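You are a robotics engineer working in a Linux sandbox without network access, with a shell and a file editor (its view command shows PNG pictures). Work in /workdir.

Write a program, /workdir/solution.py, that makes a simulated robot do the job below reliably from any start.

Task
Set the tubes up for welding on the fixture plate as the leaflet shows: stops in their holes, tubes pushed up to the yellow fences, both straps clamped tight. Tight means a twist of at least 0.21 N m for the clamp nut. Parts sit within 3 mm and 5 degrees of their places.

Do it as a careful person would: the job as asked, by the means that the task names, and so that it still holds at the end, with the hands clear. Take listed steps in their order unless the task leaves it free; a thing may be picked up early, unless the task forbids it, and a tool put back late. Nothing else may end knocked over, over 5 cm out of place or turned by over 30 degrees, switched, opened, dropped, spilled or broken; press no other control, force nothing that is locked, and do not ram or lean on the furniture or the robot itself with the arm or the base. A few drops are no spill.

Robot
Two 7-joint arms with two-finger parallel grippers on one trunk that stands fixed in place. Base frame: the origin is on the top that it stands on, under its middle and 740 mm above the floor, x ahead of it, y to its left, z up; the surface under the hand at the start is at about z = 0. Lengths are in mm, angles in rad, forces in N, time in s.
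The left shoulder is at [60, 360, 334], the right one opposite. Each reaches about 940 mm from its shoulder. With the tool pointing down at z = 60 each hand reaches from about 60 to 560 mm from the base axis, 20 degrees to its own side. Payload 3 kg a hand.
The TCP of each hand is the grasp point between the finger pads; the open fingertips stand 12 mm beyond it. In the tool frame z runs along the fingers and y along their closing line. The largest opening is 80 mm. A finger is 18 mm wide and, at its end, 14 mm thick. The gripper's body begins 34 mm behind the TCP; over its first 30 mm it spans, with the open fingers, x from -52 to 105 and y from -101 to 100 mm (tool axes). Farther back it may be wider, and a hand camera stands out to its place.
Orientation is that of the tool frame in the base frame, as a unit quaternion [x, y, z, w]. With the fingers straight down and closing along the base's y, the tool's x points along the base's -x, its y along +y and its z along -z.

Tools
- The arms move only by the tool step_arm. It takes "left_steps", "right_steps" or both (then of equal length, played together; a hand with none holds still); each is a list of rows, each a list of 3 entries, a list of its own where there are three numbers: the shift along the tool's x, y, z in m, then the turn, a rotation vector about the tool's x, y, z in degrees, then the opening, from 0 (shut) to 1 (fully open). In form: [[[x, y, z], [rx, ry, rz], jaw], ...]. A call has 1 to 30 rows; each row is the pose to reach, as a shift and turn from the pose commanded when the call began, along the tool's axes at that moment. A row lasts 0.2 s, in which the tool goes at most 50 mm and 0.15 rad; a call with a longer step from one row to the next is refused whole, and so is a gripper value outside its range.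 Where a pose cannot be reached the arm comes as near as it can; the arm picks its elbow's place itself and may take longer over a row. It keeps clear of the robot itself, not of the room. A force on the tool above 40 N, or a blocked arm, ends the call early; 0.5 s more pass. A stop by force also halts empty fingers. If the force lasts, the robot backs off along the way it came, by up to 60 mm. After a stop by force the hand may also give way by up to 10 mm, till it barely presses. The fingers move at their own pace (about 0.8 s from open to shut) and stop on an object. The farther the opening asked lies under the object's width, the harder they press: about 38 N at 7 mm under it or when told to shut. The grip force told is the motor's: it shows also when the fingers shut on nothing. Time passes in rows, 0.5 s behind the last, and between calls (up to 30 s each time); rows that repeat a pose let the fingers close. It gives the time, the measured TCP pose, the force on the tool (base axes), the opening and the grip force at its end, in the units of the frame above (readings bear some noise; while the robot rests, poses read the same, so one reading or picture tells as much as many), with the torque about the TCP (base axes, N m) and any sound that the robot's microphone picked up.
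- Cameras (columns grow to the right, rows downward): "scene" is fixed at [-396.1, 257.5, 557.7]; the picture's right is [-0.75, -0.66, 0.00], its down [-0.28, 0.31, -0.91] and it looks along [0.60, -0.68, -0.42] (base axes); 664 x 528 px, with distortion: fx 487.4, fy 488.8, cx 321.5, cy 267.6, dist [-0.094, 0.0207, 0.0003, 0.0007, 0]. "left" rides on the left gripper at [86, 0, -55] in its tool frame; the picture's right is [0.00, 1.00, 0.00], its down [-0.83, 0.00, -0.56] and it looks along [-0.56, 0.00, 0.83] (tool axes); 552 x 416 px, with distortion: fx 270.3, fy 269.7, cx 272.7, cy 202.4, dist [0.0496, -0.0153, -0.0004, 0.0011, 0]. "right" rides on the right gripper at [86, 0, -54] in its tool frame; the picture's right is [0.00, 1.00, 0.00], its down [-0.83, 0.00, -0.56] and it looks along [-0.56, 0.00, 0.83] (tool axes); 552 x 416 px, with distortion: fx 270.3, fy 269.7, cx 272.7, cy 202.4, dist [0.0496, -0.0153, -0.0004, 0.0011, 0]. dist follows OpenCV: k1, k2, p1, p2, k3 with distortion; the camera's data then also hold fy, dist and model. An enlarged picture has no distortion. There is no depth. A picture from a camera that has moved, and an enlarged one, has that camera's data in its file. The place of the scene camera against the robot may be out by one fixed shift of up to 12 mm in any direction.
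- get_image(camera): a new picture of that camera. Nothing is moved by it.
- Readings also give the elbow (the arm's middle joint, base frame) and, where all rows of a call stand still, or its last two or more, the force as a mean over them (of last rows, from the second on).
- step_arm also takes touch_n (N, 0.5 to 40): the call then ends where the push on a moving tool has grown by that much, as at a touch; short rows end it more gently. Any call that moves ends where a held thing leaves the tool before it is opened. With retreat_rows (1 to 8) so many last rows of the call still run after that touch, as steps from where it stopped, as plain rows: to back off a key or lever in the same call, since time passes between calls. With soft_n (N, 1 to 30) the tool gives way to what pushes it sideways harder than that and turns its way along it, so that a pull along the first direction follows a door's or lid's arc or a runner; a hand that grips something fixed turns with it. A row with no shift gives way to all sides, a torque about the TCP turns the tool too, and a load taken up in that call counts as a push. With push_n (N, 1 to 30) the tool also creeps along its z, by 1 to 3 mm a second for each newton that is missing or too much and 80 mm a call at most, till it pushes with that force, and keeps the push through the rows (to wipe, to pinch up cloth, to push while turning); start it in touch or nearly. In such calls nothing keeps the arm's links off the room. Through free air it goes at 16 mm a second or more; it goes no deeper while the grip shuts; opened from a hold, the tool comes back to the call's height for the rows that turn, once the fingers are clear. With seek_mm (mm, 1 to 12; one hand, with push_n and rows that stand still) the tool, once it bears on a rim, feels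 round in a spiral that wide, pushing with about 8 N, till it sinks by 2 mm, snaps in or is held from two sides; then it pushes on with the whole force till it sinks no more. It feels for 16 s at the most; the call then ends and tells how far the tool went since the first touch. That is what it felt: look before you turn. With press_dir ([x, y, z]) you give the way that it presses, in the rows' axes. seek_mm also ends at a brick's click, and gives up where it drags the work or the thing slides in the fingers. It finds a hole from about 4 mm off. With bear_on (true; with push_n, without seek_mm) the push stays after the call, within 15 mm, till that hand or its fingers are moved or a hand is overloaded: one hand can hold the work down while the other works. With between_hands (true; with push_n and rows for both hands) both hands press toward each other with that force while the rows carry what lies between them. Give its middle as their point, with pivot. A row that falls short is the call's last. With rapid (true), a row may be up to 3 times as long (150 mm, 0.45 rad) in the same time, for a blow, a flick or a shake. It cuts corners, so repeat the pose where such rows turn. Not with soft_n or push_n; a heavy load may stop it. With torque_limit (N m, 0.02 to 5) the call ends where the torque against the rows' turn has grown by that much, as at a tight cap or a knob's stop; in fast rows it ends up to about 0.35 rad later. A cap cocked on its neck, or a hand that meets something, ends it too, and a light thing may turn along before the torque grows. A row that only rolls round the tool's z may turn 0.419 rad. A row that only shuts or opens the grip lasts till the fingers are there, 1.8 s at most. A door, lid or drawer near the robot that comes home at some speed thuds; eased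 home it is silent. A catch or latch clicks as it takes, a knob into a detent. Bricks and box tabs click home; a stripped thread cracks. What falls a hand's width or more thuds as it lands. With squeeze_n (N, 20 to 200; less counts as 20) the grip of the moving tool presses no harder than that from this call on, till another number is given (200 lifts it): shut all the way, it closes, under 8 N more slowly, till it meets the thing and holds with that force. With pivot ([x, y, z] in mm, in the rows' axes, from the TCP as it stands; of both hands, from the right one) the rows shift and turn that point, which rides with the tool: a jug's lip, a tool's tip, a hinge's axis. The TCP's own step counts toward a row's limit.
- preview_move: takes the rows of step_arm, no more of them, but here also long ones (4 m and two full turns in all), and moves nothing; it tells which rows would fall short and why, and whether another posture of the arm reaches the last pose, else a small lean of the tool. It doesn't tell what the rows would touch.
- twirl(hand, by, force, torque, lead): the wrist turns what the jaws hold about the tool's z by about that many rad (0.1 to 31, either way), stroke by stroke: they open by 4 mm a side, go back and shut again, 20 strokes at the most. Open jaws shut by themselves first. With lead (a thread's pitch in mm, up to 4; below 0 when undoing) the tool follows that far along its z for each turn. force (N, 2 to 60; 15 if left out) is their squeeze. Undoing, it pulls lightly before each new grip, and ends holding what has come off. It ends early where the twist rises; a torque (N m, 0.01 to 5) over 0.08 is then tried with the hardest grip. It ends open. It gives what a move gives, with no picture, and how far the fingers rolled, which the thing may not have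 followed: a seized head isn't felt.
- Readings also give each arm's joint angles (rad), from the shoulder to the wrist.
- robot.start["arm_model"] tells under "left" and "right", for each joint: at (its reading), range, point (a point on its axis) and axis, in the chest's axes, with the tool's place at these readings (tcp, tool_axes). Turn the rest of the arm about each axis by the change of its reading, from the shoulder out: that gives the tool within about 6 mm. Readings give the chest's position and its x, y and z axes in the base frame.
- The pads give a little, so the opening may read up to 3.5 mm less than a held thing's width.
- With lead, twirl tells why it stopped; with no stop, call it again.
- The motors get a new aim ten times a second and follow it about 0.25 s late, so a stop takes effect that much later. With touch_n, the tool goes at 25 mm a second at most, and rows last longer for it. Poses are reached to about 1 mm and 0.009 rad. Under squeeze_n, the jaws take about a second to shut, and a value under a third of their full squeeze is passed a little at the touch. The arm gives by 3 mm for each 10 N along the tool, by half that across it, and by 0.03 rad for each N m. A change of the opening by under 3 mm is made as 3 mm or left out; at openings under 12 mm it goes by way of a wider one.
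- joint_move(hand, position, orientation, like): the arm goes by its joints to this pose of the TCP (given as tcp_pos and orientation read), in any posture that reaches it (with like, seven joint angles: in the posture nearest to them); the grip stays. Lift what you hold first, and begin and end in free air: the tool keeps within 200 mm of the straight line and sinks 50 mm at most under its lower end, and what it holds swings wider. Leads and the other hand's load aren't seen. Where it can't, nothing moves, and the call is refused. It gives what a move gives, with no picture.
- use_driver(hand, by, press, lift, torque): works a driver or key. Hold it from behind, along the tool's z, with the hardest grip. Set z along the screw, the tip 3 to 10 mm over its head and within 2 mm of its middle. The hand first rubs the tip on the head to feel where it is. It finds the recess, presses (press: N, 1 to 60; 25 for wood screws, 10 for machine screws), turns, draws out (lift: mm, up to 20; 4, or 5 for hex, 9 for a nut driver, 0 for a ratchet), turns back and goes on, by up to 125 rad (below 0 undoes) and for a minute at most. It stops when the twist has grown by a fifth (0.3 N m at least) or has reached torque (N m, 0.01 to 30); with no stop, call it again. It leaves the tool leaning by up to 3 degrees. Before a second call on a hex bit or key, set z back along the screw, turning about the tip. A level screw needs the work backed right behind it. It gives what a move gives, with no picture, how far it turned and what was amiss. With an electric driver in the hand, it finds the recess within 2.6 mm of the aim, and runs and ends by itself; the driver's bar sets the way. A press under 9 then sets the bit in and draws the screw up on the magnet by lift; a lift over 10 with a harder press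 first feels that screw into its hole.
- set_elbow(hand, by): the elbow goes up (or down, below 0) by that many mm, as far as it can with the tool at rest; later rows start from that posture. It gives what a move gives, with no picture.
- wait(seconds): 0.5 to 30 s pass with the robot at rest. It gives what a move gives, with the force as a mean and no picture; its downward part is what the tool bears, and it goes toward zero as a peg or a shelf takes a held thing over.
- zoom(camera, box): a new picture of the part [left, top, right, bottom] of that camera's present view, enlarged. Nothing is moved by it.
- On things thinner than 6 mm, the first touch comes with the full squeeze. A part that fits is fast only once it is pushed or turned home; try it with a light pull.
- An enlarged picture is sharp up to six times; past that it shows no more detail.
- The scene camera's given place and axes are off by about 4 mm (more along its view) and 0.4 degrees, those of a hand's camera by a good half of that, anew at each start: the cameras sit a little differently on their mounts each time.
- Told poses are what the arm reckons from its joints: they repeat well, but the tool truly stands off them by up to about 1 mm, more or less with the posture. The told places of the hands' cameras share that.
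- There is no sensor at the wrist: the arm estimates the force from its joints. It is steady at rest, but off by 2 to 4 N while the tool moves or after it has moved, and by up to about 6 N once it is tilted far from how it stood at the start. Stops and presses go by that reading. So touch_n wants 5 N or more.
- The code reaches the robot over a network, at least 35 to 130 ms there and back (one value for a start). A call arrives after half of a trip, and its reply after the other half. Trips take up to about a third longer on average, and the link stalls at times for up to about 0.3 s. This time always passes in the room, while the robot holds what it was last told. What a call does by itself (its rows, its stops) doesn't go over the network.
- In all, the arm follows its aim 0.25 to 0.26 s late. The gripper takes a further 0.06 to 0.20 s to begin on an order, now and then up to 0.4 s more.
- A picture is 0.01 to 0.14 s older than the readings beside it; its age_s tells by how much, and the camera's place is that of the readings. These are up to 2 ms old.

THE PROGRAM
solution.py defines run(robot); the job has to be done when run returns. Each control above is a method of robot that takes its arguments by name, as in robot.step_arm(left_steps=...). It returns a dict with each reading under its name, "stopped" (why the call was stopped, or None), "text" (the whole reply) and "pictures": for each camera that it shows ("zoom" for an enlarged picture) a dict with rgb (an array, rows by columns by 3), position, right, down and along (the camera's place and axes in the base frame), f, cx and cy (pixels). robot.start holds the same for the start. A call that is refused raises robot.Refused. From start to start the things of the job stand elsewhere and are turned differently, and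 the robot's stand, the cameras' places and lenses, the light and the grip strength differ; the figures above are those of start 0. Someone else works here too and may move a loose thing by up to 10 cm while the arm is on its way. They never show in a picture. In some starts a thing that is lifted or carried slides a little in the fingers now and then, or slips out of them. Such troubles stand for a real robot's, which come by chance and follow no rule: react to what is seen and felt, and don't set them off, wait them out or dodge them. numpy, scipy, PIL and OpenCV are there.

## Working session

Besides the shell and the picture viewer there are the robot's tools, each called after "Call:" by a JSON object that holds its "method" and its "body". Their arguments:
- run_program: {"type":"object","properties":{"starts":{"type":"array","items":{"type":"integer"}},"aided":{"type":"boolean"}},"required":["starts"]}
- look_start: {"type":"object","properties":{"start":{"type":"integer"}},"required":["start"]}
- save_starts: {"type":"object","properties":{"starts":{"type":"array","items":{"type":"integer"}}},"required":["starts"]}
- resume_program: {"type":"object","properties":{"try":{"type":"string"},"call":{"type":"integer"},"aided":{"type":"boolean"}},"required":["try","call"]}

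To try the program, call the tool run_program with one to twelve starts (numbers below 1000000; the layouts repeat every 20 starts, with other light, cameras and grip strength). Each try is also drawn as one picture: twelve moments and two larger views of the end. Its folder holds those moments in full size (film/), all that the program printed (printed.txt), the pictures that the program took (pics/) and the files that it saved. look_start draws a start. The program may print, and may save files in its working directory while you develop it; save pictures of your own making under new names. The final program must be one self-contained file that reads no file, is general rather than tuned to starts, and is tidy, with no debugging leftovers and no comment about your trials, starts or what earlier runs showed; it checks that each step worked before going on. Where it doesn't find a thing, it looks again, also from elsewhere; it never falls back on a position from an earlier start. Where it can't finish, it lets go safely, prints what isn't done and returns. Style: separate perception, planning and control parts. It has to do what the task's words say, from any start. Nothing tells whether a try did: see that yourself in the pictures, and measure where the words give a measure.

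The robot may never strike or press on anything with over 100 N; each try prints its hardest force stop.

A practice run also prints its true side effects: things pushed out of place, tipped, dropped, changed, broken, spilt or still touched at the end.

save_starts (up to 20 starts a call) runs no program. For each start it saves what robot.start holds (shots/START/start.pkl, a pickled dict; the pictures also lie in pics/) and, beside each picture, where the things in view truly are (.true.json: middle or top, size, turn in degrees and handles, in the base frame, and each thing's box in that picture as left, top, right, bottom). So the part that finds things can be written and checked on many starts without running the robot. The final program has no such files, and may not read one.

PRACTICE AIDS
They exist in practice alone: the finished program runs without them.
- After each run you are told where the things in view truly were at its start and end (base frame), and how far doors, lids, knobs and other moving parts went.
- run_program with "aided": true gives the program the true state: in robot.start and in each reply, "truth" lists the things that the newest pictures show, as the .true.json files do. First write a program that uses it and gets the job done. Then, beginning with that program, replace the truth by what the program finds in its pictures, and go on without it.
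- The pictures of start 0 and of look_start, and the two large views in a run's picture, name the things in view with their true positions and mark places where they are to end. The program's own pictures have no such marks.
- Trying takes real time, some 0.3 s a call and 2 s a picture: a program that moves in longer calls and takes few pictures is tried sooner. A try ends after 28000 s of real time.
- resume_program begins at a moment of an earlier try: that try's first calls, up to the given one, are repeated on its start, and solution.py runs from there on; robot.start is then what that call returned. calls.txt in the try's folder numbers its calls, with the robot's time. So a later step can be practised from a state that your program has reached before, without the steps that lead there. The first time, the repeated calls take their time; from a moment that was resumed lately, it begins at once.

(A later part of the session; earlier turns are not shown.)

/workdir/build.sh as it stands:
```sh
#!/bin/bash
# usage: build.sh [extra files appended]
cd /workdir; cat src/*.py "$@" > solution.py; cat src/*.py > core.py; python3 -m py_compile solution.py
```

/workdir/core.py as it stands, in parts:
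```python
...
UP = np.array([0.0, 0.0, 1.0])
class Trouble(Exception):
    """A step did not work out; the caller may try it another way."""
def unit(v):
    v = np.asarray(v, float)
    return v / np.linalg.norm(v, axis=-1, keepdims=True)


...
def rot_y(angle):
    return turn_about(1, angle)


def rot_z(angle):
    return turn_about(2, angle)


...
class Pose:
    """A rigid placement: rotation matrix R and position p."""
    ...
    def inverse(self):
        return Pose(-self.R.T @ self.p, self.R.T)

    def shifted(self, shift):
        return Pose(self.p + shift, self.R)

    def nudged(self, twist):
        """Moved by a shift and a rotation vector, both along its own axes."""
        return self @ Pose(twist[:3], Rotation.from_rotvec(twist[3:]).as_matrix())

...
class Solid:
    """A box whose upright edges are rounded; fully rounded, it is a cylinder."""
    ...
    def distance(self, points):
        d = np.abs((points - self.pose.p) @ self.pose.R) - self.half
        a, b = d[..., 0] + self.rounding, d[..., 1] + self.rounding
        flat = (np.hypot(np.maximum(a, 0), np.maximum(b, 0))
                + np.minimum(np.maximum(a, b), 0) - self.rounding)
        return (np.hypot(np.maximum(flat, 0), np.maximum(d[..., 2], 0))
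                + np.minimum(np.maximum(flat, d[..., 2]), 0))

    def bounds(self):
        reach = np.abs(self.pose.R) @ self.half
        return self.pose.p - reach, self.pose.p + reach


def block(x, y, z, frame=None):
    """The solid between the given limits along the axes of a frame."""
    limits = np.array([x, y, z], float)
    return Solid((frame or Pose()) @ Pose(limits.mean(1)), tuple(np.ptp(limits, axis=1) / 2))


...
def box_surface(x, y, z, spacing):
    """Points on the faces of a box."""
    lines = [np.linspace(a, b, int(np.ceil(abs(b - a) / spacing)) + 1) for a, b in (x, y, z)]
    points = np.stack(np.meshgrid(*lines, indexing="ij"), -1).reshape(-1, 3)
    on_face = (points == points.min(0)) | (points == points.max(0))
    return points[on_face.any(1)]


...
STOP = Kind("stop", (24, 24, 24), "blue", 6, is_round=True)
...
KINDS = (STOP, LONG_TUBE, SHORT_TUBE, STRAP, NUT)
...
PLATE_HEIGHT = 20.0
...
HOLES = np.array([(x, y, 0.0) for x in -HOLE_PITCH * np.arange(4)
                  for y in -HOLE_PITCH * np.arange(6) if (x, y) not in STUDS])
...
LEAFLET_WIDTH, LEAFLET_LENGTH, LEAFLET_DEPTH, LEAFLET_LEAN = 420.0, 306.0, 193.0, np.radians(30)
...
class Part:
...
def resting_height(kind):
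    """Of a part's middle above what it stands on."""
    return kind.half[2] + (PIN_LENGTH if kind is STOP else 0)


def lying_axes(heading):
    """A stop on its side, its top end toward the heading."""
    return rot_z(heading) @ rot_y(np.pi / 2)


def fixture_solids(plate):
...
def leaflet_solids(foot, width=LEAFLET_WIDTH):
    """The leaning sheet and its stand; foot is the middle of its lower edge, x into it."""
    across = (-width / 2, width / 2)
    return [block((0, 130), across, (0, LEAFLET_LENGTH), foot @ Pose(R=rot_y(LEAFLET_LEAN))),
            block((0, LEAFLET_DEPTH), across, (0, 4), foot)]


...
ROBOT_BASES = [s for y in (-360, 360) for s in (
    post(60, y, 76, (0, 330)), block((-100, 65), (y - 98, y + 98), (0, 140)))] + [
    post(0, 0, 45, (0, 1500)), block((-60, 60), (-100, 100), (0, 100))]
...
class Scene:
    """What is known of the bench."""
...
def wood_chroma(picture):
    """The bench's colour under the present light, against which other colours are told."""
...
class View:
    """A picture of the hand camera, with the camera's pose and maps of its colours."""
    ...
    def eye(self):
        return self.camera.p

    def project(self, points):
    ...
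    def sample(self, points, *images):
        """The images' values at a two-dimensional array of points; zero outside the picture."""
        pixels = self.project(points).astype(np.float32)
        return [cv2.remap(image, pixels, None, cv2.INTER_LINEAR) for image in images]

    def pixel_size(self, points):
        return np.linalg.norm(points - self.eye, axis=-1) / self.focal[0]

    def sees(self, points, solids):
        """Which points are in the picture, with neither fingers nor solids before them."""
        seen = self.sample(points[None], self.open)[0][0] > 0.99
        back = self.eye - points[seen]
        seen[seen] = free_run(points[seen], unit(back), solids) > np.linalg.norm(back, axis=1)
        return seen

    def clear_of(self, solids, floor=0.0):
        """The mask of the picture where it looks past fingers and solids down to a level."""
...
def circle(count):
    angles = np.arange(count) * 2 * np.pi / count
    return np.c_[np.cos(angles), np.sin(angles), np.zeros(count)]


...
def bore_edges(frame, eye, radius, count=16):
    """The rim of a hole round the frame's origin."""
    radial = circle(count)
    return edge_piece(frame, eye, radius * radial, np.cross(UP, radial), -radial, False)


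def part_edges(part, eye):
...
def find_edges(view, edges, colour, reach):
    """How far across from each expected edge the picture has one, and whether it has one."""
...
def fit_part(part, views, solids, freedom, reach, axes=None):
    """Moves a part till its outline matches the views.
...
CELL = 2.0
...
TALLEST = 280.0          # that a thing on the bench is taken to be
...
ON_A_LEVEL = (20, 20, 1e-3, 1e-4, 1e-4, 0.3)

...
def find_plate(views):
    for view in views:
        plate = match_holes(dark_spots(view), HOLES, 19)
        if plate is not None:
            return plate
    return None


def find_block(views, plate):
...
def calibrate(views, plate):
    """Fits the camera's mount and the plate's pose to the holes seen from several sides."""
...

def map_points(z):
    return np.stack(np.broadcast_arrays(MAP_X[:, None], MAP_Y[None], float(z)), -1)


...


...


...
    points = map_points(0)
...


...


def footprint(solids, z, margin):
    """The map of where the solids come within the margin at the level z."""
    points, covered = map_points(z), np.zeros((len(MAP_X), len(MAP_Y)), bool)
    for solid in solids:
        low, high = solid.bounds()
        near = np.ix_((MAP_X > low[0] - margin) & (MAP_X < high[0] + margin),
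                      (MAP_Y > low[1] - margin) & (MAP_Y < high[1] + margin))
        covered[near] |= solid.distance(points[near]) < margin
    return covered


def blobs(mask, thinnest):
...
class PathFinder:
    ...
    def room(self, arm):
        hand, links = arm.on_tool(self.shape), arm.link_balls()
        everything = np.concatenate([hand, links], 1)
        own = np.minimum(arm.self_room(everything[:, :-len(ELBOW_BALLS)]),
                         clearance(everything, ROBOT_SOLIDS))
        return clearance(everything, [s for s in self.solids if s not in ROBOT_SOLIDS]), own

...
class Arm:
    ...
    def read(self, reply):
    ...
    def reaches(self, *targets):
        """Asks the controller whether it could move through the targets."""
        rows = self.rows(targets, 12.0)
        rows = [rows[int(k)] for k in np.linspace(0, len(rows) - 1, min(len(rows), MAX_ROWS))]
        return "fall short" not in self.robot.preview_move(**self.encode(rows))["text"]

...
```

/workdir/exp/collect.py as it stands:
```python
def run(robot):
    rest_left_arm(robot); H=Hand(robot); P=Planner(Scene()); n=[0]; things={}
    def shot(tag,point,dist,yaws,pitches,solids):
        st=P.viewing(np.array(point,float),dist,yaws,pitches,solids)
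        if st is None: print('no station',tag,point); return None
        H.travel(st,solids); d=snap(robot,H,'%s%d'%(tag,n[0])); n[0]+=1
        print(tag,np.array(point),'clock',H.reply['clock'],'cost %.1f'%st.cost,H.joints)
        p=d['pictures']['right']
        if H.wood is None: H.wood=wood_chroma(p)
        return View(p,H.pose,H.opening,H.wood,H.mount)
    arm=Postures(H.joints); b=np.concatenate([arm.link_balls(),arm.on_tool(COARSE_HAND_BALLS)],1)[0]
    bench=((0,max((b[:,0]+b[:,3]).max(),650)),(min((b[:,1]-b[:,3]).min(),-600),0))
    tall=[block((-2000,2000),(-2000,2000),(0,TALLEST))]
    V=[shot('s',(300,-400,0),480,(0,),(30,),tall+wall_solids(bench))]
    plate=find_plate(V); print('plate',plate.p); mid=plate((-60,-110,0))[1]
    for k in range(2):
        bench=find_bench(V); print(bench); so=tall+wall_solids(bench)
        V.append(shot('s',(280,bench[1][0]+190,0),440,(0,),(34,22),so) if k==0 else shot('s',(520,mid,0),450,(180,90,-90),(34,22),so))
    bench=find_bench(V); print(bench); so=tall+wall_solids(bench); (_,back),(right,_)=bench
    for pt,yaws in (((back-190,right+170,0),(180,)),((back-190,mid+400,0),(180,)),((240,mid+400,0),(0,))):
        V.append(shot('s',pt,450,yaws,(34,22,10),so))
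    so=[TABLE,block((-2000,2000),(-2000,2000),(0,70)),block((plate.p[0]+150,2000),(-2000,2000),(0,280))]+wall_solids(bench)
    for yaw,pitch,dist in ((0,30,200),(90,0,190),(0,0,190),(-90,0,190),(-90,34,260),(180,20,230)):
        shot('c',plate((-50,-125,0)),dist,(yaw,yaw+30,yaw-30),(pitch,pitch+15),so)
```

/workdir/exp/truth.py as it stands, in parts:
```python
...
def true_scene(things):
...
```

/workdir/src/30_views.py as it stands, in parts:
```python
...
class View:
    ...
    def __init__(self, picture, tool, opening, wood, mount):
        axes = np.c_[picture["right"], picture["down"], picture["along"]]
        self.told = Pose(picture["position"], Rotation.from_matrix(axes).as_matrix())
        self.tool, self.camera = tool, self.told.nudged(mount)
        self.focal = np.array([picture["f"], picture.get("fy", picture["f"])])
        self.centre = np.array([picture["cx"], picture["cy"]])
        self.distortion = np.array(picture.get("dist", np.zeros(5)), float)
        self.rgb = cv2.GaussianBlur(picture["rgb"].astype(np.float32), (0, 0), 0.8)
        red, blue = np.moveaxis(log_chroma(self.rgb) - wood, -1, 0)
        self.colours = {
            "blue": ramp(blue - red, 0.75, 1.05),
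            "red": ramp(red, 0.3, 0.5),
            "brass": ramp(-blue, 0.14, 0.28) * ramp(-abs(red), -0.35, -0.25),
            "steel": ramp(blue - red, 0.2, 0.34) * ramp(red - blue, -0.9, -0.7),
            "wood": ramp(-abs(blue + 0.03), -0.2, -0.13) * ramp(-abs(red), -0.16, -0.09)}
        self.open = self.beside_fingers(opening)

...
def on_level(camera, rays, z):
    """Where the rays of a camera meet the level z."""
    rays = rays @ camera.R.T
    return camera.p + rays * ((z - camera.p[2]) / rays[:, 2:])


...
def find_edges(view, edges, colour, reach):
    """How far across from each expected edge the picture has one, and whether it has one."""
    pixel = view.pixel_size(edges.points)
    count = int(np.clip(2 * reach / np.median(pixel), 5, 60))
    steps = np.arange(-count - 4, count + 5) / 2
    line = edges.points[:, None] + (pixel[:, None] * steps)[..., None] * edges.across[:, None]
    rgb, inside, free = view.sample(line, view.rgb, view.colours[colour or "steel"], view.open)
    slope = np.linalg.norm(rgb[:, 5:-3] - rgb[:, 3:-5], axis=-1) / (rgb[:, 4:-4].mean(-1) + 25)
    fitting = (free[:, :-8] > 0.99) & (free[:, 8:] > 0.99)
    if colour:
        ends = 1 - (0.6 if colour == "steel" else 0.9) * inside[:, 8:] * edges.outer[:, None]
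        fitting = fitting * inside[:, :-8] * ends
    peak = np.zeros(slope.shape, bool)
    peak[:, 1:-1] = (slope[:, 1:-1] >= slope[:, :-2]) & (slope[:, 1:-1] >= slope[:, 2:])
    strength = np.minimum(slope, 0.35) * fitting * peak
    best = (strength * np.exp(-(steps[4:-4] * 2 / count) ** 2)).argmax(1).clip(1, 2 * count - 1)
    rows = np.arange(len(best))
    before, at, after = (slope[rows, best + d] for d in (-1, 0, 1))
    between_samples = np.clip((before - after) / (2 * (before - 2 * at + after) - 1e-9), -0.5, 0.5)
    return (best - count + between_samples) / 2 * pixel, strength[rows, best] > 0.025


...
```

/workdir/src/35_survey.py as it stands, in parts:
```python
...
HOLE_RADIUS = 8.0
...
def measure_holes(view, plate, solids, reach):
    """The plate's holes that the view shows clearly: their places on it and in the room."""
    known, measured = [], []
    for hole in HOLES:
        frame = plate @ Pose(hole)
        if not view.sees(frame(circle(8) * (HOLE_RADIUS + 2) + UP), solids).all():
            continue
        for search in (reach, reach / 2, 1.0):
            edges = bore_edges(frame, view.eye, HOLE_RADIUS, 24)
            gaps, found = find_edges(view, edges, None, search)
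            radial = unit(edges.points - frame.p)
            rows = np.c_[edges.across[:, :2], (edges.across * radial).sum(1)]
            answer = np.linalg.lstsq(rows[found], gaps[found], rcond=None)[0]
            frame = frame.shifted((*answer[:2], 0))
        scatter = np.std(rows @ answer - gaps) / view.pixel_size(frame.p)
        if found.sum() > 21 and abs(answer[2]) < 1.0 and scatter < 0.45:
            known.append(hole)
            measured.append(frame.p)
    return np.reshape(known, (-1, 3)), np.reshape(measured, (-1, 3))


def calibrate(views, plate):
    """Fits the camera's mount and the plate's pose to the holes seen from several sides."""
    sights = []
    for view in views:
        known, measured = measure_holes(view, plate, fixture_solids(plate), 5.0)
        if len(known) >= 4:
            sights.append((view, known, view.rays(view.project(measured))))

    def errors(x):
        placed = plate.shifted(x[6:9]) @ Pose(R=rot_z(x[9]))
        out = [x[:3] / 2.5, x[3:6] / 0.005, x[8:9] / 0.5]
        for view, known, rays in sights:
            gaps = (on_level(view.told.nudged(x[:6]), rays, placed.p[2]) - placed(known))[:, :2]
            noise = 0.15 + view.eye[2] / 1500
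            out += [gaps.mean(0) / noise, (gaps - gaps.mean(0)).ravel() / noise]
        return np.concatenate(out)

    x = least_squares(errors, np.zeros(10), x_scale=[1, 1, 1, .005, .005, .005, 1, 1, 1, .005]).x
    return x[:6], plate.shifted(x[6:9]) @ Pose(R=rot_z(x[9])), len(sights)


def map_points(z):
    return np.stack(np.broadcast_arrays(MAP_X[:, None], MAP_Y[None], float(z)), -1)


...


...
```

```bash
cd /workdir; python3 - <<'E'
s=open('src/35_survey.py').read()
head=s[:s.index('def map_points(z):')]
head=head.replace("MAP_X, MAP_Y = np.arange(-100, 900, CELL), np.arange(-1250, 450, CELL)","MAP_X, MAP_Y = np.arange(-100, 900, CELL), np.arange(-1200, 400, CELL)")
head=head.replace("ON_A_LEVEL =","WALL_GAP = 4.0           # behind the bench's edge\nON_A_LEVEL =")
new='''def map_points(z):
    return np.stack(np.broadcast_arrays(MAP_X[:, None], MAP_Y[None], float(z)), -1)


def disc(diameter):
    return cv2.getStructuringElement(cv2.MORPH_ELLIPSE, (int(diameter) | 1,) * 2)


def bare_wood(view):
    """Where the picture shows wood, without the specks that the leaflet's prints give."""
    return cv2.morphologyEx(view.colours["wood"], cv2.MORPH_OPEN, disc(7)) * view.open


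def wood_map(views):
    """Where any view shows the bench top, and where any view reaches."""
    points = map_points(0)
    return np.max([view.sample(points, bare_wood(view), view.open) for view in views], 0) > 0.5


def colour_map(views, masks, colour, z):
    """How far the views agree that the level z has the colour; one half where none tells."""
    points, total, weight = map_points(z), 0.5e-4, 1e-4
    for view, mask in zip(views, masks):
        value, free = view.sample(points, view.colours[colour], mask)
        share = free * (0.1 + unit(view.eye - points)[..., 2] ** 4)
        total, weight = total + share * value, weight + share
    return (total / weight).astype(np.float32)


def footprint(solids, z, margin):
    """The map of where the solids come within the margin at the level z."""
    points, covered = map_points(z), np.zeros((len(MAP_X), len(MAP_Y)), bool)
    for solid in solids:
        low, high = solid.bounds()
        near = np.ix_((MAP_X > low[0] - margin) & (MAP_X < high[0] + margin),
                      (MAP_Y > low[1] - margin) & (MAP_Y < high[1] + margin))
        covered[near] |= solid.distance(points[near]) < margin
    return covered


def blobs(mask, thinnest):
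    """The patches of a map that are at least that thick, each as its points."""
    count, labels = cv2.connectedComponents(
        cv2.morphologyEx(mask.astype(np.uint8), cv2.MORPH_OPEN, disc(thinnest / CELL)))
    points = map_points(0)
    return [points[labels == k] for k in range(1, count)]


def find_bench(views):
    """The limits in x and y of the bench top that has been seen."""
    top = np.vstack([b for b in blobs(wood_map(views)[0], 14) if len(b) > 2500])
    limits = np.array([np.sort(top[:, k])[[60, -60]] for k in (0, 1)])
    for axis, side, outward in ((0, 1, 1), (1, 0, -1)):
        line = np.zeros((200, 3))
        line[:, axis], line[:, 1 - axis] = limits[axis, side], np.linspace(*limits[1 - axis], 200)
        limits[axis, side] += outward * wood_edge(views, line, outward * np.eye(3)[axis])
    return limits


def wood_edge(views, line, outward):
    """How far outward of a line the wood ends; nothing where no view shows its end."""
    steps, ends = np.arange(-12, 12, 0.5) + 0.25, []
    for view in views:
        wood, free = view.sample(line[:, None] + steps[:, None] * outward,
                                 view.colours["wood"], view.open)
        clean = (free.min(1) > 0.99) & (wood[:, :8].min(1) > 0.9) & (wood[:, -8:].max(1) < 0.1)
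        clean &= unit(view.eye - line)[:, 2] > 0.8
        ends += list(wood[clean].sum(1) / 2 - 12)
    return np.median(ends) if len(ends) > 10 else -WALL_GAP


def wall_solids(bench):
    back, right = bench[0][1] + WALL_GAP, bench[1][0] - WALL_GAP
    return [block((-2000, 2000), (right - 500, right), (0, 2000)),
            block((back, back + 500), (-2000, 2000), (0, 2000))]


def on_bench(bench, margin):
    (near, back), (right, left) = bench
    return np.outer((MAP_X > near + margin) & (MAP_X < back - margin),
                    (MAP_Y > right + margin) & (MAP_Y < left - margin))


def find_leaflets(views, bench, known):
    """Leaflets hide wide patches of the bench, with a straight front edge of bright paper."""
    wood, reached = wood_map(views)
    hidden = reached & ~wood & on_bench(bench, 6) & ~footprint(known, 5, 8)
    solids = []
    for patch in blobs(hidden, 70):
        ys = np.unique(patch[:, 1])
        front = np.array([patch[patch[:, 1] == y, 0].min() for y in ys]) - CELL / 2
        straight = np.abs(front - np.median(front)) < 25
        for tolerance in (8, 3, 3):
            if straight.sum() >= 25:
                line = np.polyfit(ys[straight], front[straight], 1)
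                straight = np.abs(np.polyval(line, ys) - front) < tolerance
        if straight.sum() >= 25:
            foot = Pose((line[1], 0, 0), rot_z(-np.arctan(line[0])))
            local = foot.inverse()(patch)
            across = local[local[:, 0] < 50, 1]
            foot, width = foot @ Pose((0, (across.min() + across.max()) / 2, 0)), np.ptp(across) + 4
            if looks_like_paper(views, foot, width):
                solids += leaflet_solids(foot, width)
    return solids


def looks_like_paper(views, foot, width):
    sheet = foot @ Pose(R=rot_y(LEAFLET_LEAN))
    points = sheet(box_surface((0, 0), (-width / 2, width / 2), (5, 100), 8))[None]
    bright = []
    for view in views:
        rgb, neutral, free = view.sample(points, view.rgb, view.colours["steel"], view.open)
        level = np.median(view.rgb[view.colours["wood"] > 0.9])
        bright += list(((rgb.mean(-1) > level) & (neutral > 0.5))[free > 0.99])
    return len(bright) > 0 and np.mean(bright) > 0.3


def find_clutter(views, bench, known):
    """Boxes round whatever else stands on the bench, as high as its outlines allow."""
    layers = [(1 - view.colours["wood"]) * view.clear_of(known) for view in views]
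    woods = [bare_wood(view) for view in views]

    def filled(points):
        strange, wood = np.moveaxis([view.sample(points, layer, wood) for view, layer, wood
                                     in zip(views, layers, woods)], 1, 0) > 0.5
        return (strange.sum(0) >= 2) & ~wood.any(0)

    solids = []
    for z in (115, 40, 10):
        free = on_bench(bench, 6) & ~footprint(known + solids, 3, 10)
        for patch in blobs(filled(map_points(z)) & free, 16):
            centre, size, degrees = cv2.minAreaRect(patch[:, :2].astype(np.float32))
            top = z + 4
            while top < TALLEST and filled(patch[None, ::3][:, :30000] + top * UP).mean() > 0.6:
                top += 4
            half = np.array(size) / 2 + 4
            solids.append(Solid(Pose((*centre, top / 2), rot_z(np.radians(degrees))),
                                (*half, top / 2)))
    return solids


def rounded(values, radius):
    kernel = disc(2 * radius / CELL).astype(np.float32)
    return cv2.filter2D(values, -1, kernel / kernel.sum())


def likeness(values, kind):
    """For each cell, how well a part of the kind would explain the map there, and its yaw."""
    length, width = kind.size[:2]
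    if kind.is_round:
        inside, around = rounded(values, width / 2 - 2), rounded(values, width / 2 + 10)
        return 1.2 * inside - 0.5 * around, np.zeros(values.shape)
    best, yaws = np.zeros(values.shape, np.float32), np.zeros(values.shape)
    reach = int(length / 2 + 16) // int(CELL)
    grid = CELL * np.stack(np.mgrid[-reach:reach + 1, -reach:reach + 1], -1)
    for yaw in np.arange(0, np.pi, 12 / length):
        along, across = np.moveaxis(np.abs(grid @ rot_z(yaw)[:2, :2]) - kind.half[:2], -1, 0)
        zones = [(along < -2) & (across < -2), (along < 0) & (abs(across - 6) < 3),
                 (across < -2) & (abs(along - 7) < 4)]
        kernel = sum(weight * zone / zone.sum() for weight, zone in zip((1, -0.5, -0.5), zones))
        score = cv2.filter2D(values, -1, kernel.astype(np.float32))
        yaws[score > best], best = yaw, np.maximum(score, best)
    return best, yaws


def guesses(values, kind, floor):
    """Poses at which the map suggests a part, the likeliest first."""
    score, yaws = likeness(values, kind)
    peaks = np.argwhere((score > 0.5) & (score >= cv2.dilate(score, disc(9))))
    return [Pose((MAP_X[i], MAP_Y[j], floor + resting_height(kind)), rot_z(yaws[i, j]))
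            for i, j in sorted(peaks, key=lambda cell: -score[tuple(cell)])[:40]]


def overlap(a, b):
    """Whether two parts would take up the same room."""
    return any(solid.distance(other.pose(np.outer(np.linspace(-0.8, 0.8, 25), (x, 0, 0)))).min()
               < 0.3 * z for one, other in ((a, b), (b, a)) for solid in one.solids
               for x, _, z in [other.kind.half])


def settle(part, views, solids, reach=6.0):
    """Fits a part that rests on a level; a stop may stand or lie."""
    near = sorted(views, key=lambda v: -unit(v.eye - part.pose.p)[2] - 2 * v.sees(
        part.pose.p[None] + 30 * UP, solids)[0])[:3]
    fits = [fit_part(part, near, solids, ON_A_LEVEL, reach)]
    if part.kind is STOP and fits[0].match < 0.9:
        floor = PLATE_HEIGHT * (part.pose.p[2] > 28)
        x, y, _ = fits[0].part.pose.p
        poses = [Pose((x, y, floor + resting_height(STOP)))] + [
            Pose((x, y, floor + STOP.half[0]), lying_axes(heading))
            for heading in np.arange(8) * np.pi / 4]
        fits += [fit_part(Part(STOP, pose), near, solids, ON_A_LEVEL, 8.0) for pose in poses]
    return max(fits, key=lambda fit: fit.match + 0.03 * (fit.part.pose.R[2, 2] > 0.9))


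def find_parts(views, scene):
    """The loose parts that the views show, on the bench or on the plate."""
    found, seated = [], [part for part in scene.parts if part.seat is not None]
    fixed = scene.furniture + ROBOT_BASES + [s for part in seated for s in part.solids]
    plate_top = footprint(fixture_solids(scene.plate)[:1], 10, 0.1)
    for floor in (0.0, PLATE_HEIGHT):
        masks = [view.clear_of(fixed, floor) for view in views]
        for kind in KINDS:
            if floor and kind.colour == "steel":
                continue
            z = floor + (20 if kind is STOP else kind.size[2] - 1)
            values = colour_map(views, masks, kind.colour, z)
            values *= on_bench(scene.bench, -2) & (plate_top == bool(floor))
            values *= ~footprint(fixed + [s for p in found for s in p.solids], floor + 8, 1)
            for pose in guesses(values, kind, floor):
                if not any(overlap(Part(kind, pose), other) for other in found + seated):
                    others = fixed + [s for part in found for s in part.solids]
                    fit = settle(Part(kind, pose), views, others)
                    if fit.match > 0.55 and fit.seen > 0.4:
                        found.append(fit.part)
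    return found
'''
open('src/35_survey.py','w').write(head+new)
E
./build.sh exp/common.py exp/collect.py
cat > tools/tp.py <<'E'
import sys,pickle,time,glob; sys.path.insert(0,'/workdir')
from core import *
exec(open('/workdir/exp/truth.py').read())
np.set_printoptions(precision=1,suppress=True,linewidth=170)
def load_views(fs,mount=np.zeros(6),w=None):
    ps=[pickle.load(open(f,'rb')) for f in fs]; w=wood_chroma(ps[0]) if w is None else w
    return [View(p,Pose(p['tool_p'],p['tool_R']),p['opening'],w,mount) for p in ps]
def draw(v,parts=(),solids=(),k=2):
    im=cv2.resize(v.rgb[:,:,::-1].clip(0,255).astype(np.uint8),None,fx=k,fy=k,interpolation=cv2.INTER_CUBIC)
    m=cv2.resize(v.open,None,fx=k,fy=k); im[(m>0.2)&(m<0.8)]=(255,0,255)
    def dots(P,c):
        for u in (v.project(P)+0.5)*k-0.5:
            if 0<=u[0]<im.shape[1]-1 and 0<=u[1]<im.shape[0]-1: im[int(u[1]+.5),int(u[0]+.5)]=c
    for p in parts: dots(part_edges(p,v.eye).points,(0,255,0))
    for s in solids:
        h=np.minimum(s.half,2000)
        for kx in range(3):
            for a,b in itertools.product((1,-1),(1,-1)):
                P=np.zeros((200,3)); P[:,kx]=np.linspace(-1,1,200); P[:,(kx+1)%3]=a; P[:,(kx+2)%3]=b; dots(s.pose(P*h),(0,255,255))
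    return im
def survey(s):
    d=sorted(glob.glob(f'/workdir/data2/{s}'))[-1]; num=lambda f:int(re.findall(r'\d+',f)[-1])
    t0=time.time(); A=load_views(sorted(glob.glob(d+'/[sc]*.pkl'),key=num)); V=A[:6]; th=pickle.load(open(f'/workdir/data/{int(s)%20}/things.pkl','rb')); T=true_scene(th)
    plate=find_plate(V); mount,plate,n=calibrate(A,plate)
    for v in A: v.camera=v.told.nudged(mount)
    sc=Scene(plate); sc.bench=find_bench(V); blk=find_block(V,plate)
    sc.furniture=fixture_solids(plate)+wall_solids(sc.bench)+[blk]
    lf=find_leaflets(V,sc.bench,sc.furniture+ROBOT_BASES); sc.furniture+=lf; t1=time.time()
    sc.parts=find_parts(V,sc); t2=time.time()
    sc.clutter=find_clutter(V,sc.bench,sc.solids()[1:]+ROBOT_BASES)
    tl=[x for x in T.furniture if abs(x.half[2]-153)<1]
    print(s,'t %.0f %.0f %.0f'%(t1-t0,t2-t1,time.time()-t2),'n',n,'plate',plate.p-T.plate.p,'wall %.1f back %.0f'%(sc.bench[1][0]-T.bench[1][0],sc.bench[0][1]-T.bench[0][1]),'blk',(blk.pose.p-T.furniture[10].pose.p)[:2],
      'leaf',[((x.pose.p-min(tl,key=lambda y:np.linalg.norm(y.pose.p-x.pose.p)).pose.p)[:2].round().astype(int).tolist(),int(x.half[1]*2)) for x in lf[::2]],end=' ')
    errs=[]; used=set()
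    for t in T.parts:
        c=[p for p in sc.parts if p.kind is t.kind and np.linalg.norm(p.pose.p-t.pose.p)<9]
        if not c: print('\n   MISSING',t,end=''); continue
        used.add(c[0]); errs.append(np.linalg.norm(c[0].pose.p-t.pose.p))
        if t.kind is STOP and c[0].pose.R[:,2]@t.pose.R[:,2]<0.97: print('\n   AXIS',t,c[0].pose.R[:,2],end='')
    for p in sc.parts:
        if p not in used: print('\n   EXTRA',p,p.pose.p[2].round(),end='')
    print(' err %.1f'%max(errs),'clutter',[(*c.pose.p[:2].round().astype(int).tolist(),*(np.array(c.half)*2).astype(int).tolist()) for c in sc.clutter if all(t.distance(c.pose.p*(1,1,0))>15 for t in T.clutter)],flush=True)
    return A,sc
if __name__=='__main__':
    for s in sys.argv[1:]:
        V,sc=survey(s)
    cv2.imwrite('/workdir/v/t.png',cv2.resize(np.vstack([np.hstack([draw(V[i],sc.parts,sc.furniture+sc.clutter+ROBOT_BASES) for i in r]) for r in ((0,1),(2,3),(4,5))]),None,fx=0.7,fy=0.7,interpolation=cv2.INTER_AREA))
E
mkdir -p data2/3; cp runs/016_start3/*.pkl data2/3/; export OMP_NUM_THREADS=1 OPENBLAS_NUM_THREADS=1; python3 tools/tp.py 3
```

```text
3 t 2 12 2 n 3 plate [-0.4 -0.4 -0.1] wall 5.1 back -6 blk [-1.1  0.8] leaf [([-1, -136], 139), ([0, -3], 428)] 
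   EXTRA the short tube at (343, 341) 12.0
   EXTRA the short tube at (300, 393) 13.0 err 2.9 clutter [(372, 127, 38, 40, 131), (374, 181, 36, 27, 131), (259, 215, 50, 50, 56), (412, 205, 30, 24, 52), (480, 206, 28, 24, 52)]
```

View /workdir/v/t.png

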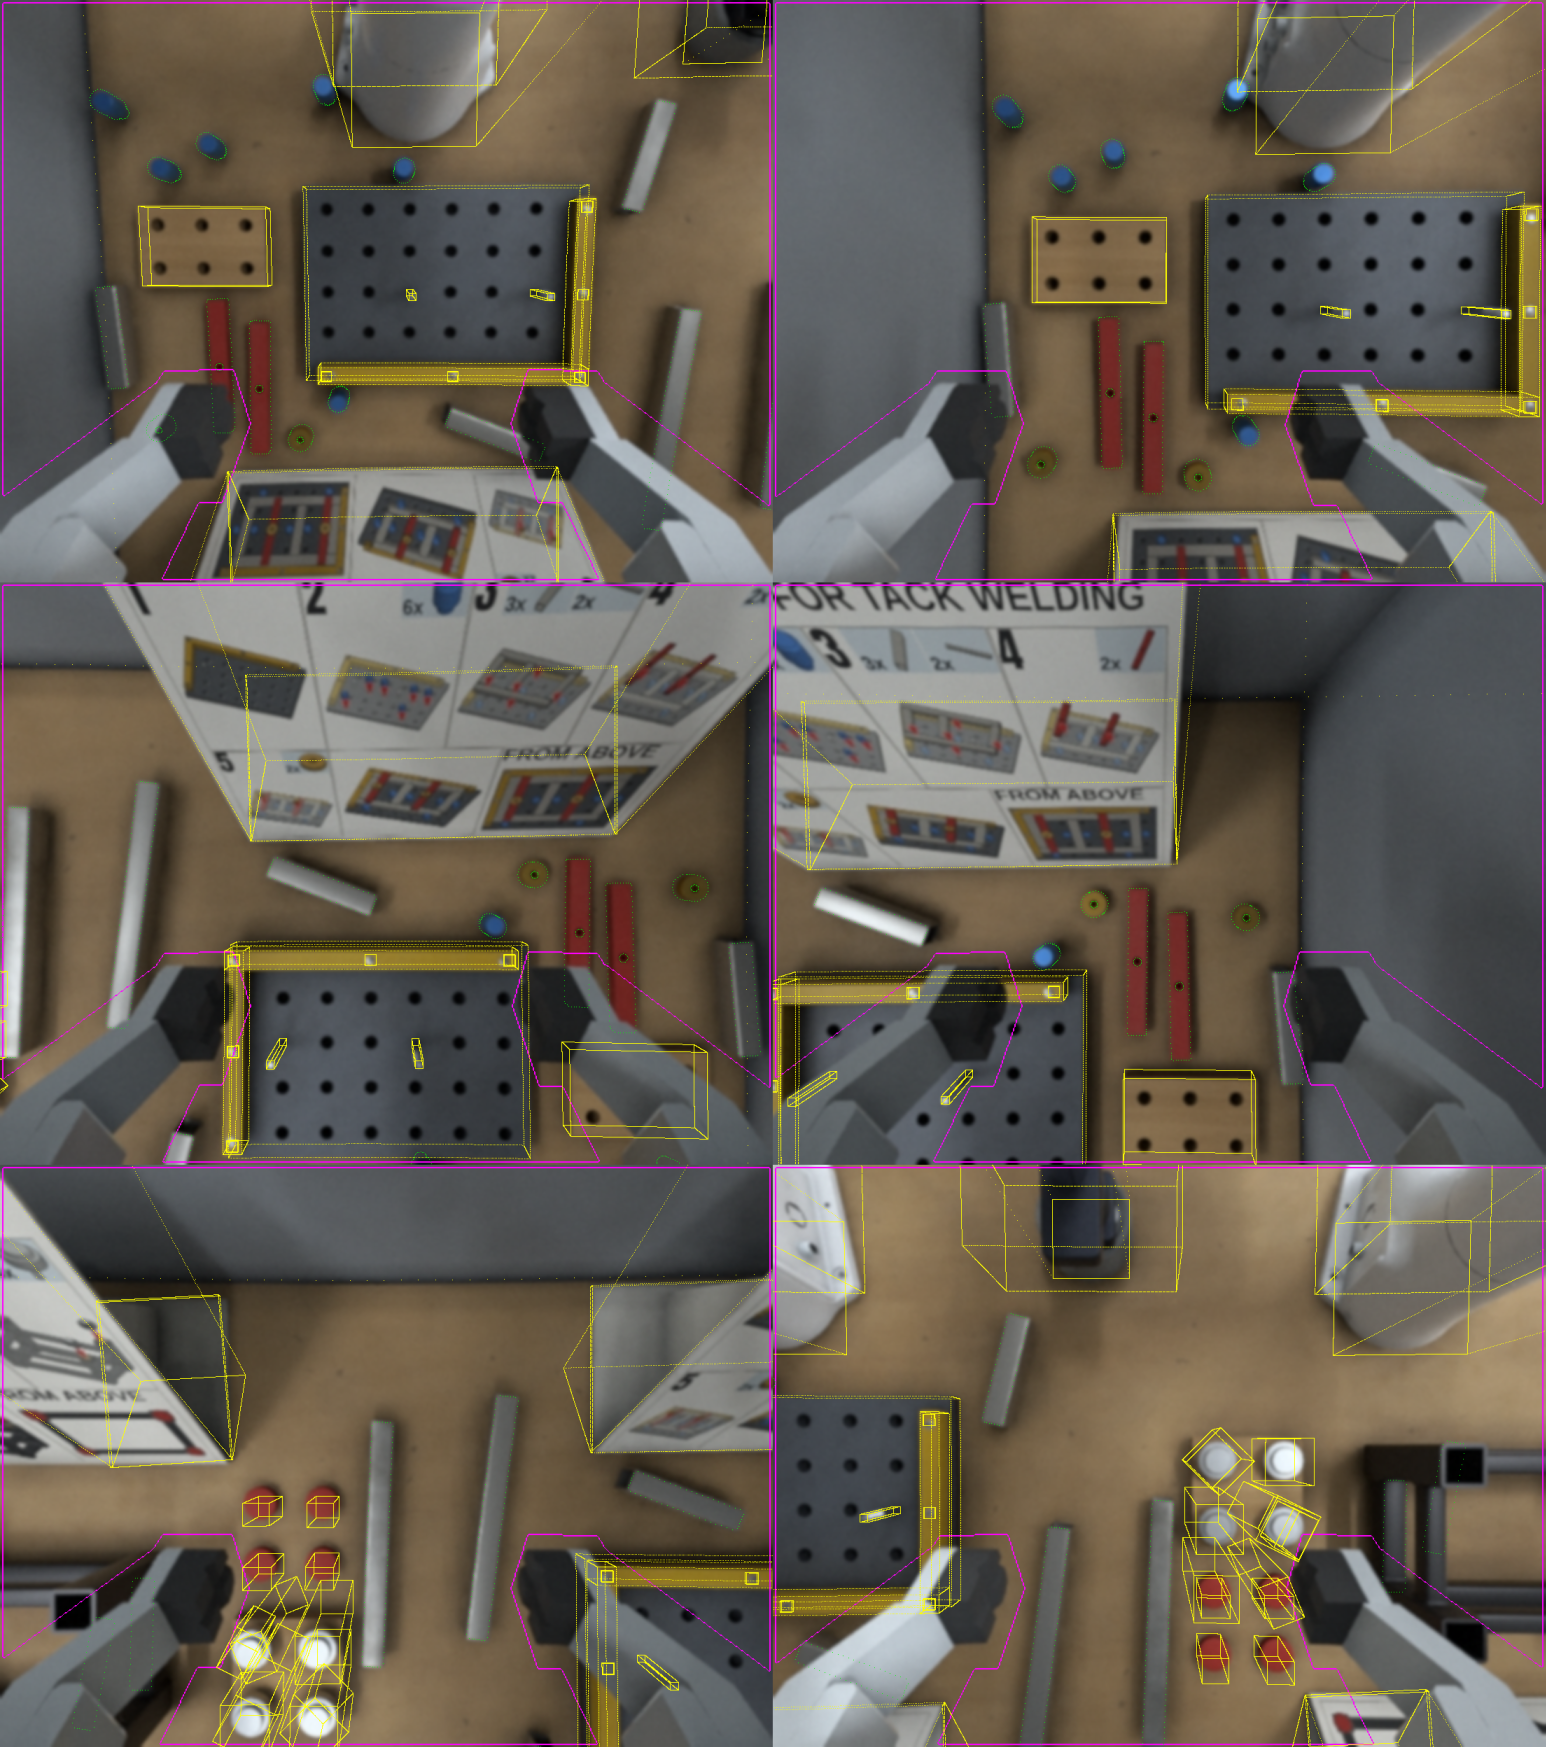

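```bash
cd /workdir; export OMP_NUM_THREADS=1 OPENBLAS_NUM_THREADS=1; python3 - <<'E'
s=open('src/35_survey.py').read()
old=s[s.index('def find_clutter('):s.index('def rounded(')]
new='''def find_clutter(views, bench, known):
    """Boxes round whatever else stands on the bench, as high as its outlines allow."""
    solids, woods = [], [bare_wood(view) for view in views]

    def filled(points):
        strange, wood = np.moveaxis([view.sample(points, layer, wood) for view, layer, wood
                                     in zip(views, unexplained, woods)], 1, 0) > 0.5
        return (strange.sum(0) >= 2) & ~wood.any(0)

    for z in (10, 40, 115):
        unexplained = [(1 - v.colours["wood"]) * v.clear_of(known + solids) for v in views]
        free = on_bench(bench, 6) & ~footprint(known, 3, 10)
        for patch in blobs(filled(map_points(z)) & free, 16):
            centre, size, degrees = cv2.minAreaRect(patch[:, :2].astype(np.float32))
            top = z + 4
            while top < TALLEST and filled(patch[None, ::3][:, :30000] + top * UP).mean() > 0.8:
                top += 4
            solids.append(Solid(Pose((*centre, top / 2), rot_z(np.radians(degrees))),
                                (size[0] / 2 + 5, size[1] / 2 + 5, top / 2)))
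    return solids


'''
s=s.replace(old,new)
open('src/35_survey.py','w').write(s)
E
./build.sh exp/common.py exp/collect.py
cat > /tmp/h.py <<'E'
import sys; sys.path.insert(0,'/workdir/tools')
from tp import *
np.set_printoptions(precision=2)
s=sys.argv[1]; d=f'/workdir/data2/{s}'; num=lambda f:int(re.findall(r'\d+',f)[-1])
A=load_views(sorted(glob.glob(d+'/[sc]*.pkl'),key=num)); plate=find_plate(A); so=fixture_solids(plate)
for view in A:
    out=[]
    for hole in HOLES:
        frame = plate @ Pose(hole)
        if not view.sees(frame(circle(8) * (HOLE_RADIUS + 2) + UP), so).all(): continue
        for search in (5,2.5,1.0):
            edges = bore_edges(frame, view.eye, HOLE_RADIUS, 24)
            gaps, found = find_edges(view, edges, None, search)
            radial = unit(edges.points - frame.p)
            rows = np.c_[edges.across[:, :2], (edges.across * radial).sum(1)]
            answer = np.linalg.lstsq(rows[found], gaps[found], rcond=None)[0]
            frame = frame.shifted((*answer[:2], 0))
        out.append((found.sum(),answer[2],np.std(rows @ answer - gaps) / view.pixel_size(frame.p)))
    if out: print(view.eye.round(),len(out),np.percentile(out,[10,50,90],axis=0).T.ravel())
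cv2.imwrite('/workdir/v/t.png',np.vstack([np.hstack([A[i].rgb[:,:,::-1] for i in r]) for r in ((6,7,8),(9,10,11))]))
E
python3 /tmp/h.py 3
```

```text
[ 267. -400.  480.] 22 [24.   24.   24.   -2.47 -2.27 -2.15  0.08  0.11  0.17]
[ 281. -554.  441.] 22 [24.   24.   24.   -2.56 -2.38 -2.21  0.06  0.07  0.1 ]
[ 519. -327.  451.] 21 [11.   24.   24.   -2.43 -2.09  0.37  0.07  0.19  1.31]
[ 555. -575.  451.] 6 [10.   11.5  24.   -2.39  0.5   1.61  0.05  1.17  1.61]
[555.  73. 451.] 1 [24.   24.   24.   -1.9  -1.9  -1.9   0.14  0.14  0.14]
[240.  74. 451.] 11 [24.   24.   24.   -1.55 -1.37 -1.28  0.03  0.05  0.08]
[ 298. -348.  221.] 20 [24.   24.   24.   -1.03 -0.83 -0.65  0.07  0.1   0.15]
[ 310. -448.  178.] 15 [13.2  22.   24.   -1.76 -0.96 -0.34  0.13  1.16  1.72]
[ 205. -341.  179.] 19 [24.   24.   24.   -1.05 -0.79 -0.55  0.08  0.13  0.15]
[ 310. -235.  178.] 16 [24.   24.   24.   -1.24 -0.81 -0.62  0.1   0.12  0.17]
[ 310. -410.  272.] 20 [24.   24.   24.   -1.72 -1.37 -1.    0.07  0.11  0.15]
[ 366. -342.  244.] 18 [10.8  24.   24.   -1.48 -1.08 -0.18  0.08  0.13  1.29][ WARN:0@1.941] global loadsave.cpp:1063 imwrite_ Unsupported depth image for selected encoder is fallbacked to CV_8U.
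```

View /workdir/v/t.png

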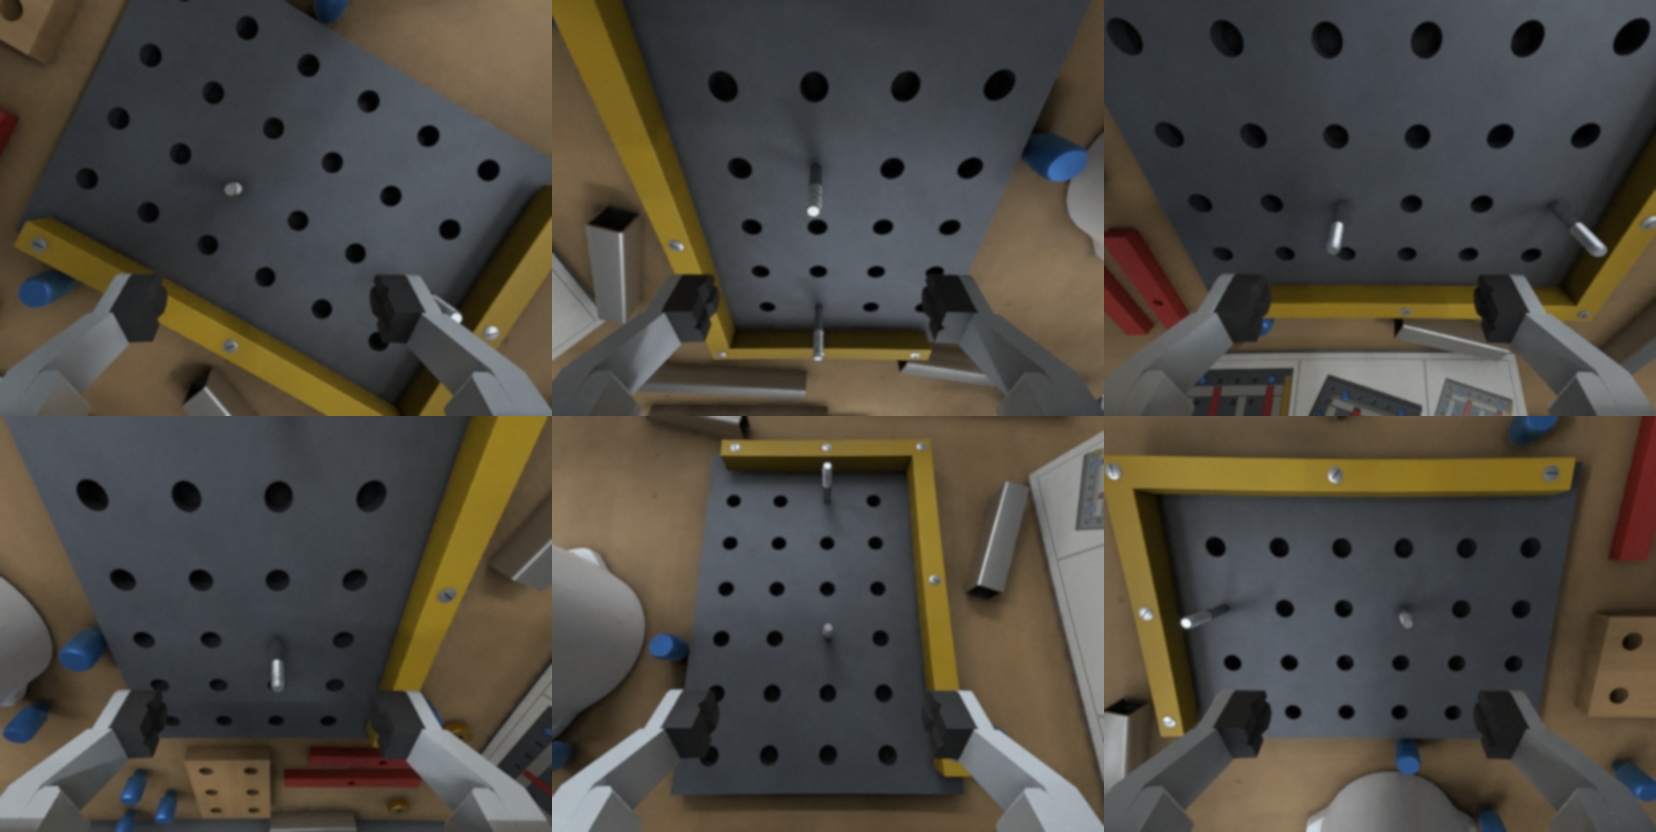

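```bash
cd /workdir; export OMP_NUM_THREADS=1 OPENBLAS_NUM_THREADS=1; python3 - <<'E'
s=open('src/30_views.py').read()
s=s.replace("    slope = np.linalg.norm(rgb[:, 5:-3] - rgb[:, 3:-5], axis=-1) / (rgb[:, 4:-4].mean(-1) + 25)\n","    slope = np.linalg.norm(rgb[:, 5:-3] - rgb[:, 3:-5], axis=-1)\n")
s=s.replace("    strength = np.minimum(slope, 0.35) * fitting * peak\n","    strength = np.minimum(slope / (rgb[:, 4:-4].mean(-1) + 25), 0.35) * fitting * peak\n")
open('src/30_views.py','w').write(s)
s=open('src/35_survey.py').read()
old=s[s.index('def calibrate('):s.index('def map_points(')]
new='''def calibrate(views, plate):
    """Fits the camera's mount and the plate's pose to the holes seen from several sides."""

    def placed(x):
        return plate.shifted(x[6:9]) @ Pose(R=rot_z(x[9]))

    def errors(x):
        out = [x[:3] / 2.5, x[3:6] / 0.005, x[8:9] / 0.5]
        for view, known, rays in sights:
            gaps = on_level(view.told.nudged(x[:6]), rays, placed(x).p[2]) - placed(x)(known)
            gaps = gaps[:, :2] / (0.15 + view.eye[2] / 1500)
            out += [gaps.mean(0), (gaps - gaps.mean(0)).ravel()]
        return np.concatenate(out)

    x = np.zeros(10)
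    for reach in (5.0, 5.0, 3.0):
        sights = []
        for view in views:
            known, measured = measure_holes(view, placed(x), fixture_solids(placed(x)), reach)
            if len(known) >= 4:
                sights.append((view, known, view.rays(view.project(measured))))
        if len(sights) < 3:
            raise Trouble("the plate's holes are not seen clearly")
        x = least_squares(errors, x, x_scale=[1, 1, 1, .005, .005, .005, 1, 1, 1, .005]).x
        for view in views:
            view.camera = view.told.nudged(x[:6])
    return x[:6], placed(x)


'''
s=s.replace(old,new)
s=s.replace("abs(answer[2]) < 1.0 and","abs(answer[2]) < 1.5 and")
open('src/35_survey.py','w').write(s)
s=open('tools/tp.py').read()
s=s.replace("mount,plate,n=calibrate(A,plate)","mount,plate=calibrate(A,plate); ms=[measure_holes(v,plate,fixture_solids(plate),2) for v in A[6:]]; n='%.2f'%max(np.abs((m-plate(k)).mean(0)).max() if len(k) else 9 for k,m in ms)")
open('tools/tp.py','w').write(s)
E
./build.sh exp/common.py exp/collect.py; python3 /tmp/h.py 3 2>/dev/null;  python3 tools/tp.py 3; sed -i "s/^        print(tag.*$//; s/; print(bench)//; s/; print('plate',plate.p)//" exp/collect.py; ./build.sh exp/common.py exp/collect.py
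```

```text
[ 267. -400.  480.] 22 [24.   24.   24.   -1.32 -1.26 -1.17  0.08  0.11  0.13]
[ 281. -554.  441.] 22 [24.   24.   24.   -1.24 -1.18 -1.11  0.04  0.08  0.1 ]
[ 519. -327.  451.] 21 [ 8.   24.   24.   -1.53 -1.17  0.29  0.05  0.12  1.27]
[ 555. -575.  451.] 6 [13.   24.   24.   -3.01 -1.2  -0.75  0.04  0.05  2.17]
[555.  73. 451.] 1 [24.   24.   24.   -0.67 -0.67 -0.67  0.04  0.04  0.04]
[240.  74. 451.] 11 [24.   24.   24.   -0.81 -0.74 -0.71  0.04  0.05  0.06]
[ 298. -348.  221.] 20 [24.   24.   24.   -0.49 -0.44 -0.33  0.06  0.09  0.13]
[ 310. -448.  178.] 15 [12.8  24.   24.   -0.88 -0.63 -0.11  0.09  0.11  1.26]
[ 205. -341.  179.] 19 [24.   24.   24.   -0.61 -0.43 -0.29  0.07  0.08  0.13]
[ 310. -235.  178.] 16 [24.   24.   24.   -0.72 -0.44 -0.33  0.07  0.09  0.12]
[ 310. -410.  272.] 20 [24.   24.   24.   -0.78 -0.67 -0.5   0.06  0.09  0.12]
[ 366. -342.  244.] 18 [11.1  22.   24.   -0.78 -0.59 -0.17  0.07  0.66  1.91]
3 t 2 10 2 n 0.34 plate [-0.4 -0.3  0.2] wall 5.0 back -6 blk [-1.4  0.9] leaf [([-1, -136], 139), ([0, -3], 428)] 
   EXTRA the short tube at (338, 341) 12.0
   EXTRA the short tube at (306, 393) 13.0 err 3.5 clutter [(249, 226, 46, 36, 38), (414, 211, 44, 50, 22), (485, 214, 50, 52, 18)]
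```

```bash
cd /workdir; export OMP_NUM_THREADS=1 OPENBLAS_NUM_THREADS=1; python3 - <<'E'
s=open('src/30_views.py').read()
s=s.replace("        red, blue = np.moveaxis(","        self.light = cv2.GaussianBlur((picture[\"rgb\"] / np.float32(255)) ** 2.2, (0, 0), 0.8)\n        red, blue = np.moveaxis(")
s=s.replace("    rgb, inside, free = view.sample(line, view.rgb, view.colours[colour or \"steel\"], view.open)\n    slope = np.linalg.norm(rgb[:, 5:-3] - rgb[:, 3:-5], axis=-1)\n",
"    light, inside, free = view.sample(line, view.light, view.colours[colour or \"steel\"], view.open)\n    slope = np.linalg.norm(light[:, 5:-3] - light[:, 3:-5], axis=-1)\n")
s=s.replace("np.minimum(slope / (rgb[:, 4:-4].mean(-1) + 25), 0.35)","np.minimum(slope / (light[:, 4:-4].mean(-1) + 0.02), 0.7)").replace("strength[rows, best] > 0.025","strength[rows, best] > 0.055")
open('src/30_views.py','w').write(s)
E
./build.sh exp/common.py exp/collect.py; python3 /tmp/h.py 3 2>/dev/null | cut -c1-90;  python3 tools/tp.py 3
```

```text
[ 267. -400.  480.] 22 [24.   24.   24.   -0.3  -0.21 -0.16  0.08  0.1   0.12]
[ 281. -554.  441.] 22 [24.   24.   24.   -0.2  -0.16 -0.11  0.05  0.07  0.09]
[ 519. -327.  451.] 21 [ 9.   24.   24.   -0.7  -0.18  0.45  0.04  0.09  1.11]
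[ 555. -575.  451.] 6 [14.   24.   24.   -1.65 -0.41 -0.19  0.04  0.11  0.45]
[555.  73. 451.] 1 [24.   24.   24.   -0.05 -0.05 -0.05  0.03  0.03  0.03]
[240.  74. 451.] 11 [24.   24.   24.   -0.19 -0.13 -0.09  0.04  0.04  0.06]
[ 298. -348.  221.] 20 [24.   24.   24.   -0.09 -0.03  0.01  0.04  0.07  0.1 ]
[ 310. -448.  178.] 15 [17.4  24.   24.   -1.12 -0.15 -0.05  0.06  0.09  1.74]
[ 205. -341.  179.] 19 [24.   24.   24.   -0.15 -0.09 -0.05  0.05  0.08  0.1 ]
[ 310. -235.  178.] 16 [24.   24.   24.   -0.16 -0.08 -0.06  0.06  0.08  0.12]
[ 310. -410.  272.] 20 [24.   24.   24.   -0.08 -0.04 -0.01  0.06  0.1   0.14]
[ 366. -342.  244.] 18 [23.7  24.   24.   -0.12 -0.07 -0.01  0.06  0.09  0.24]
3 t 2 11 3 n 0.35 plate [-0.4 -0.2  0.2] wall 5.0 back -6 blk [-1.4  0.9] leaf [([-1, -136], 139), ([0, -3], 428)] 
   MISSING the stop at (450, -452)
   EXTRA the short tube at (338, 341) 12.0 err 4.1 clutter [(249, 226, 46, 36, 38), (415, 211, 50, 45, 22), (448, -453, 32, 34, 42), (486, 214, 50, 50, 18)]
```

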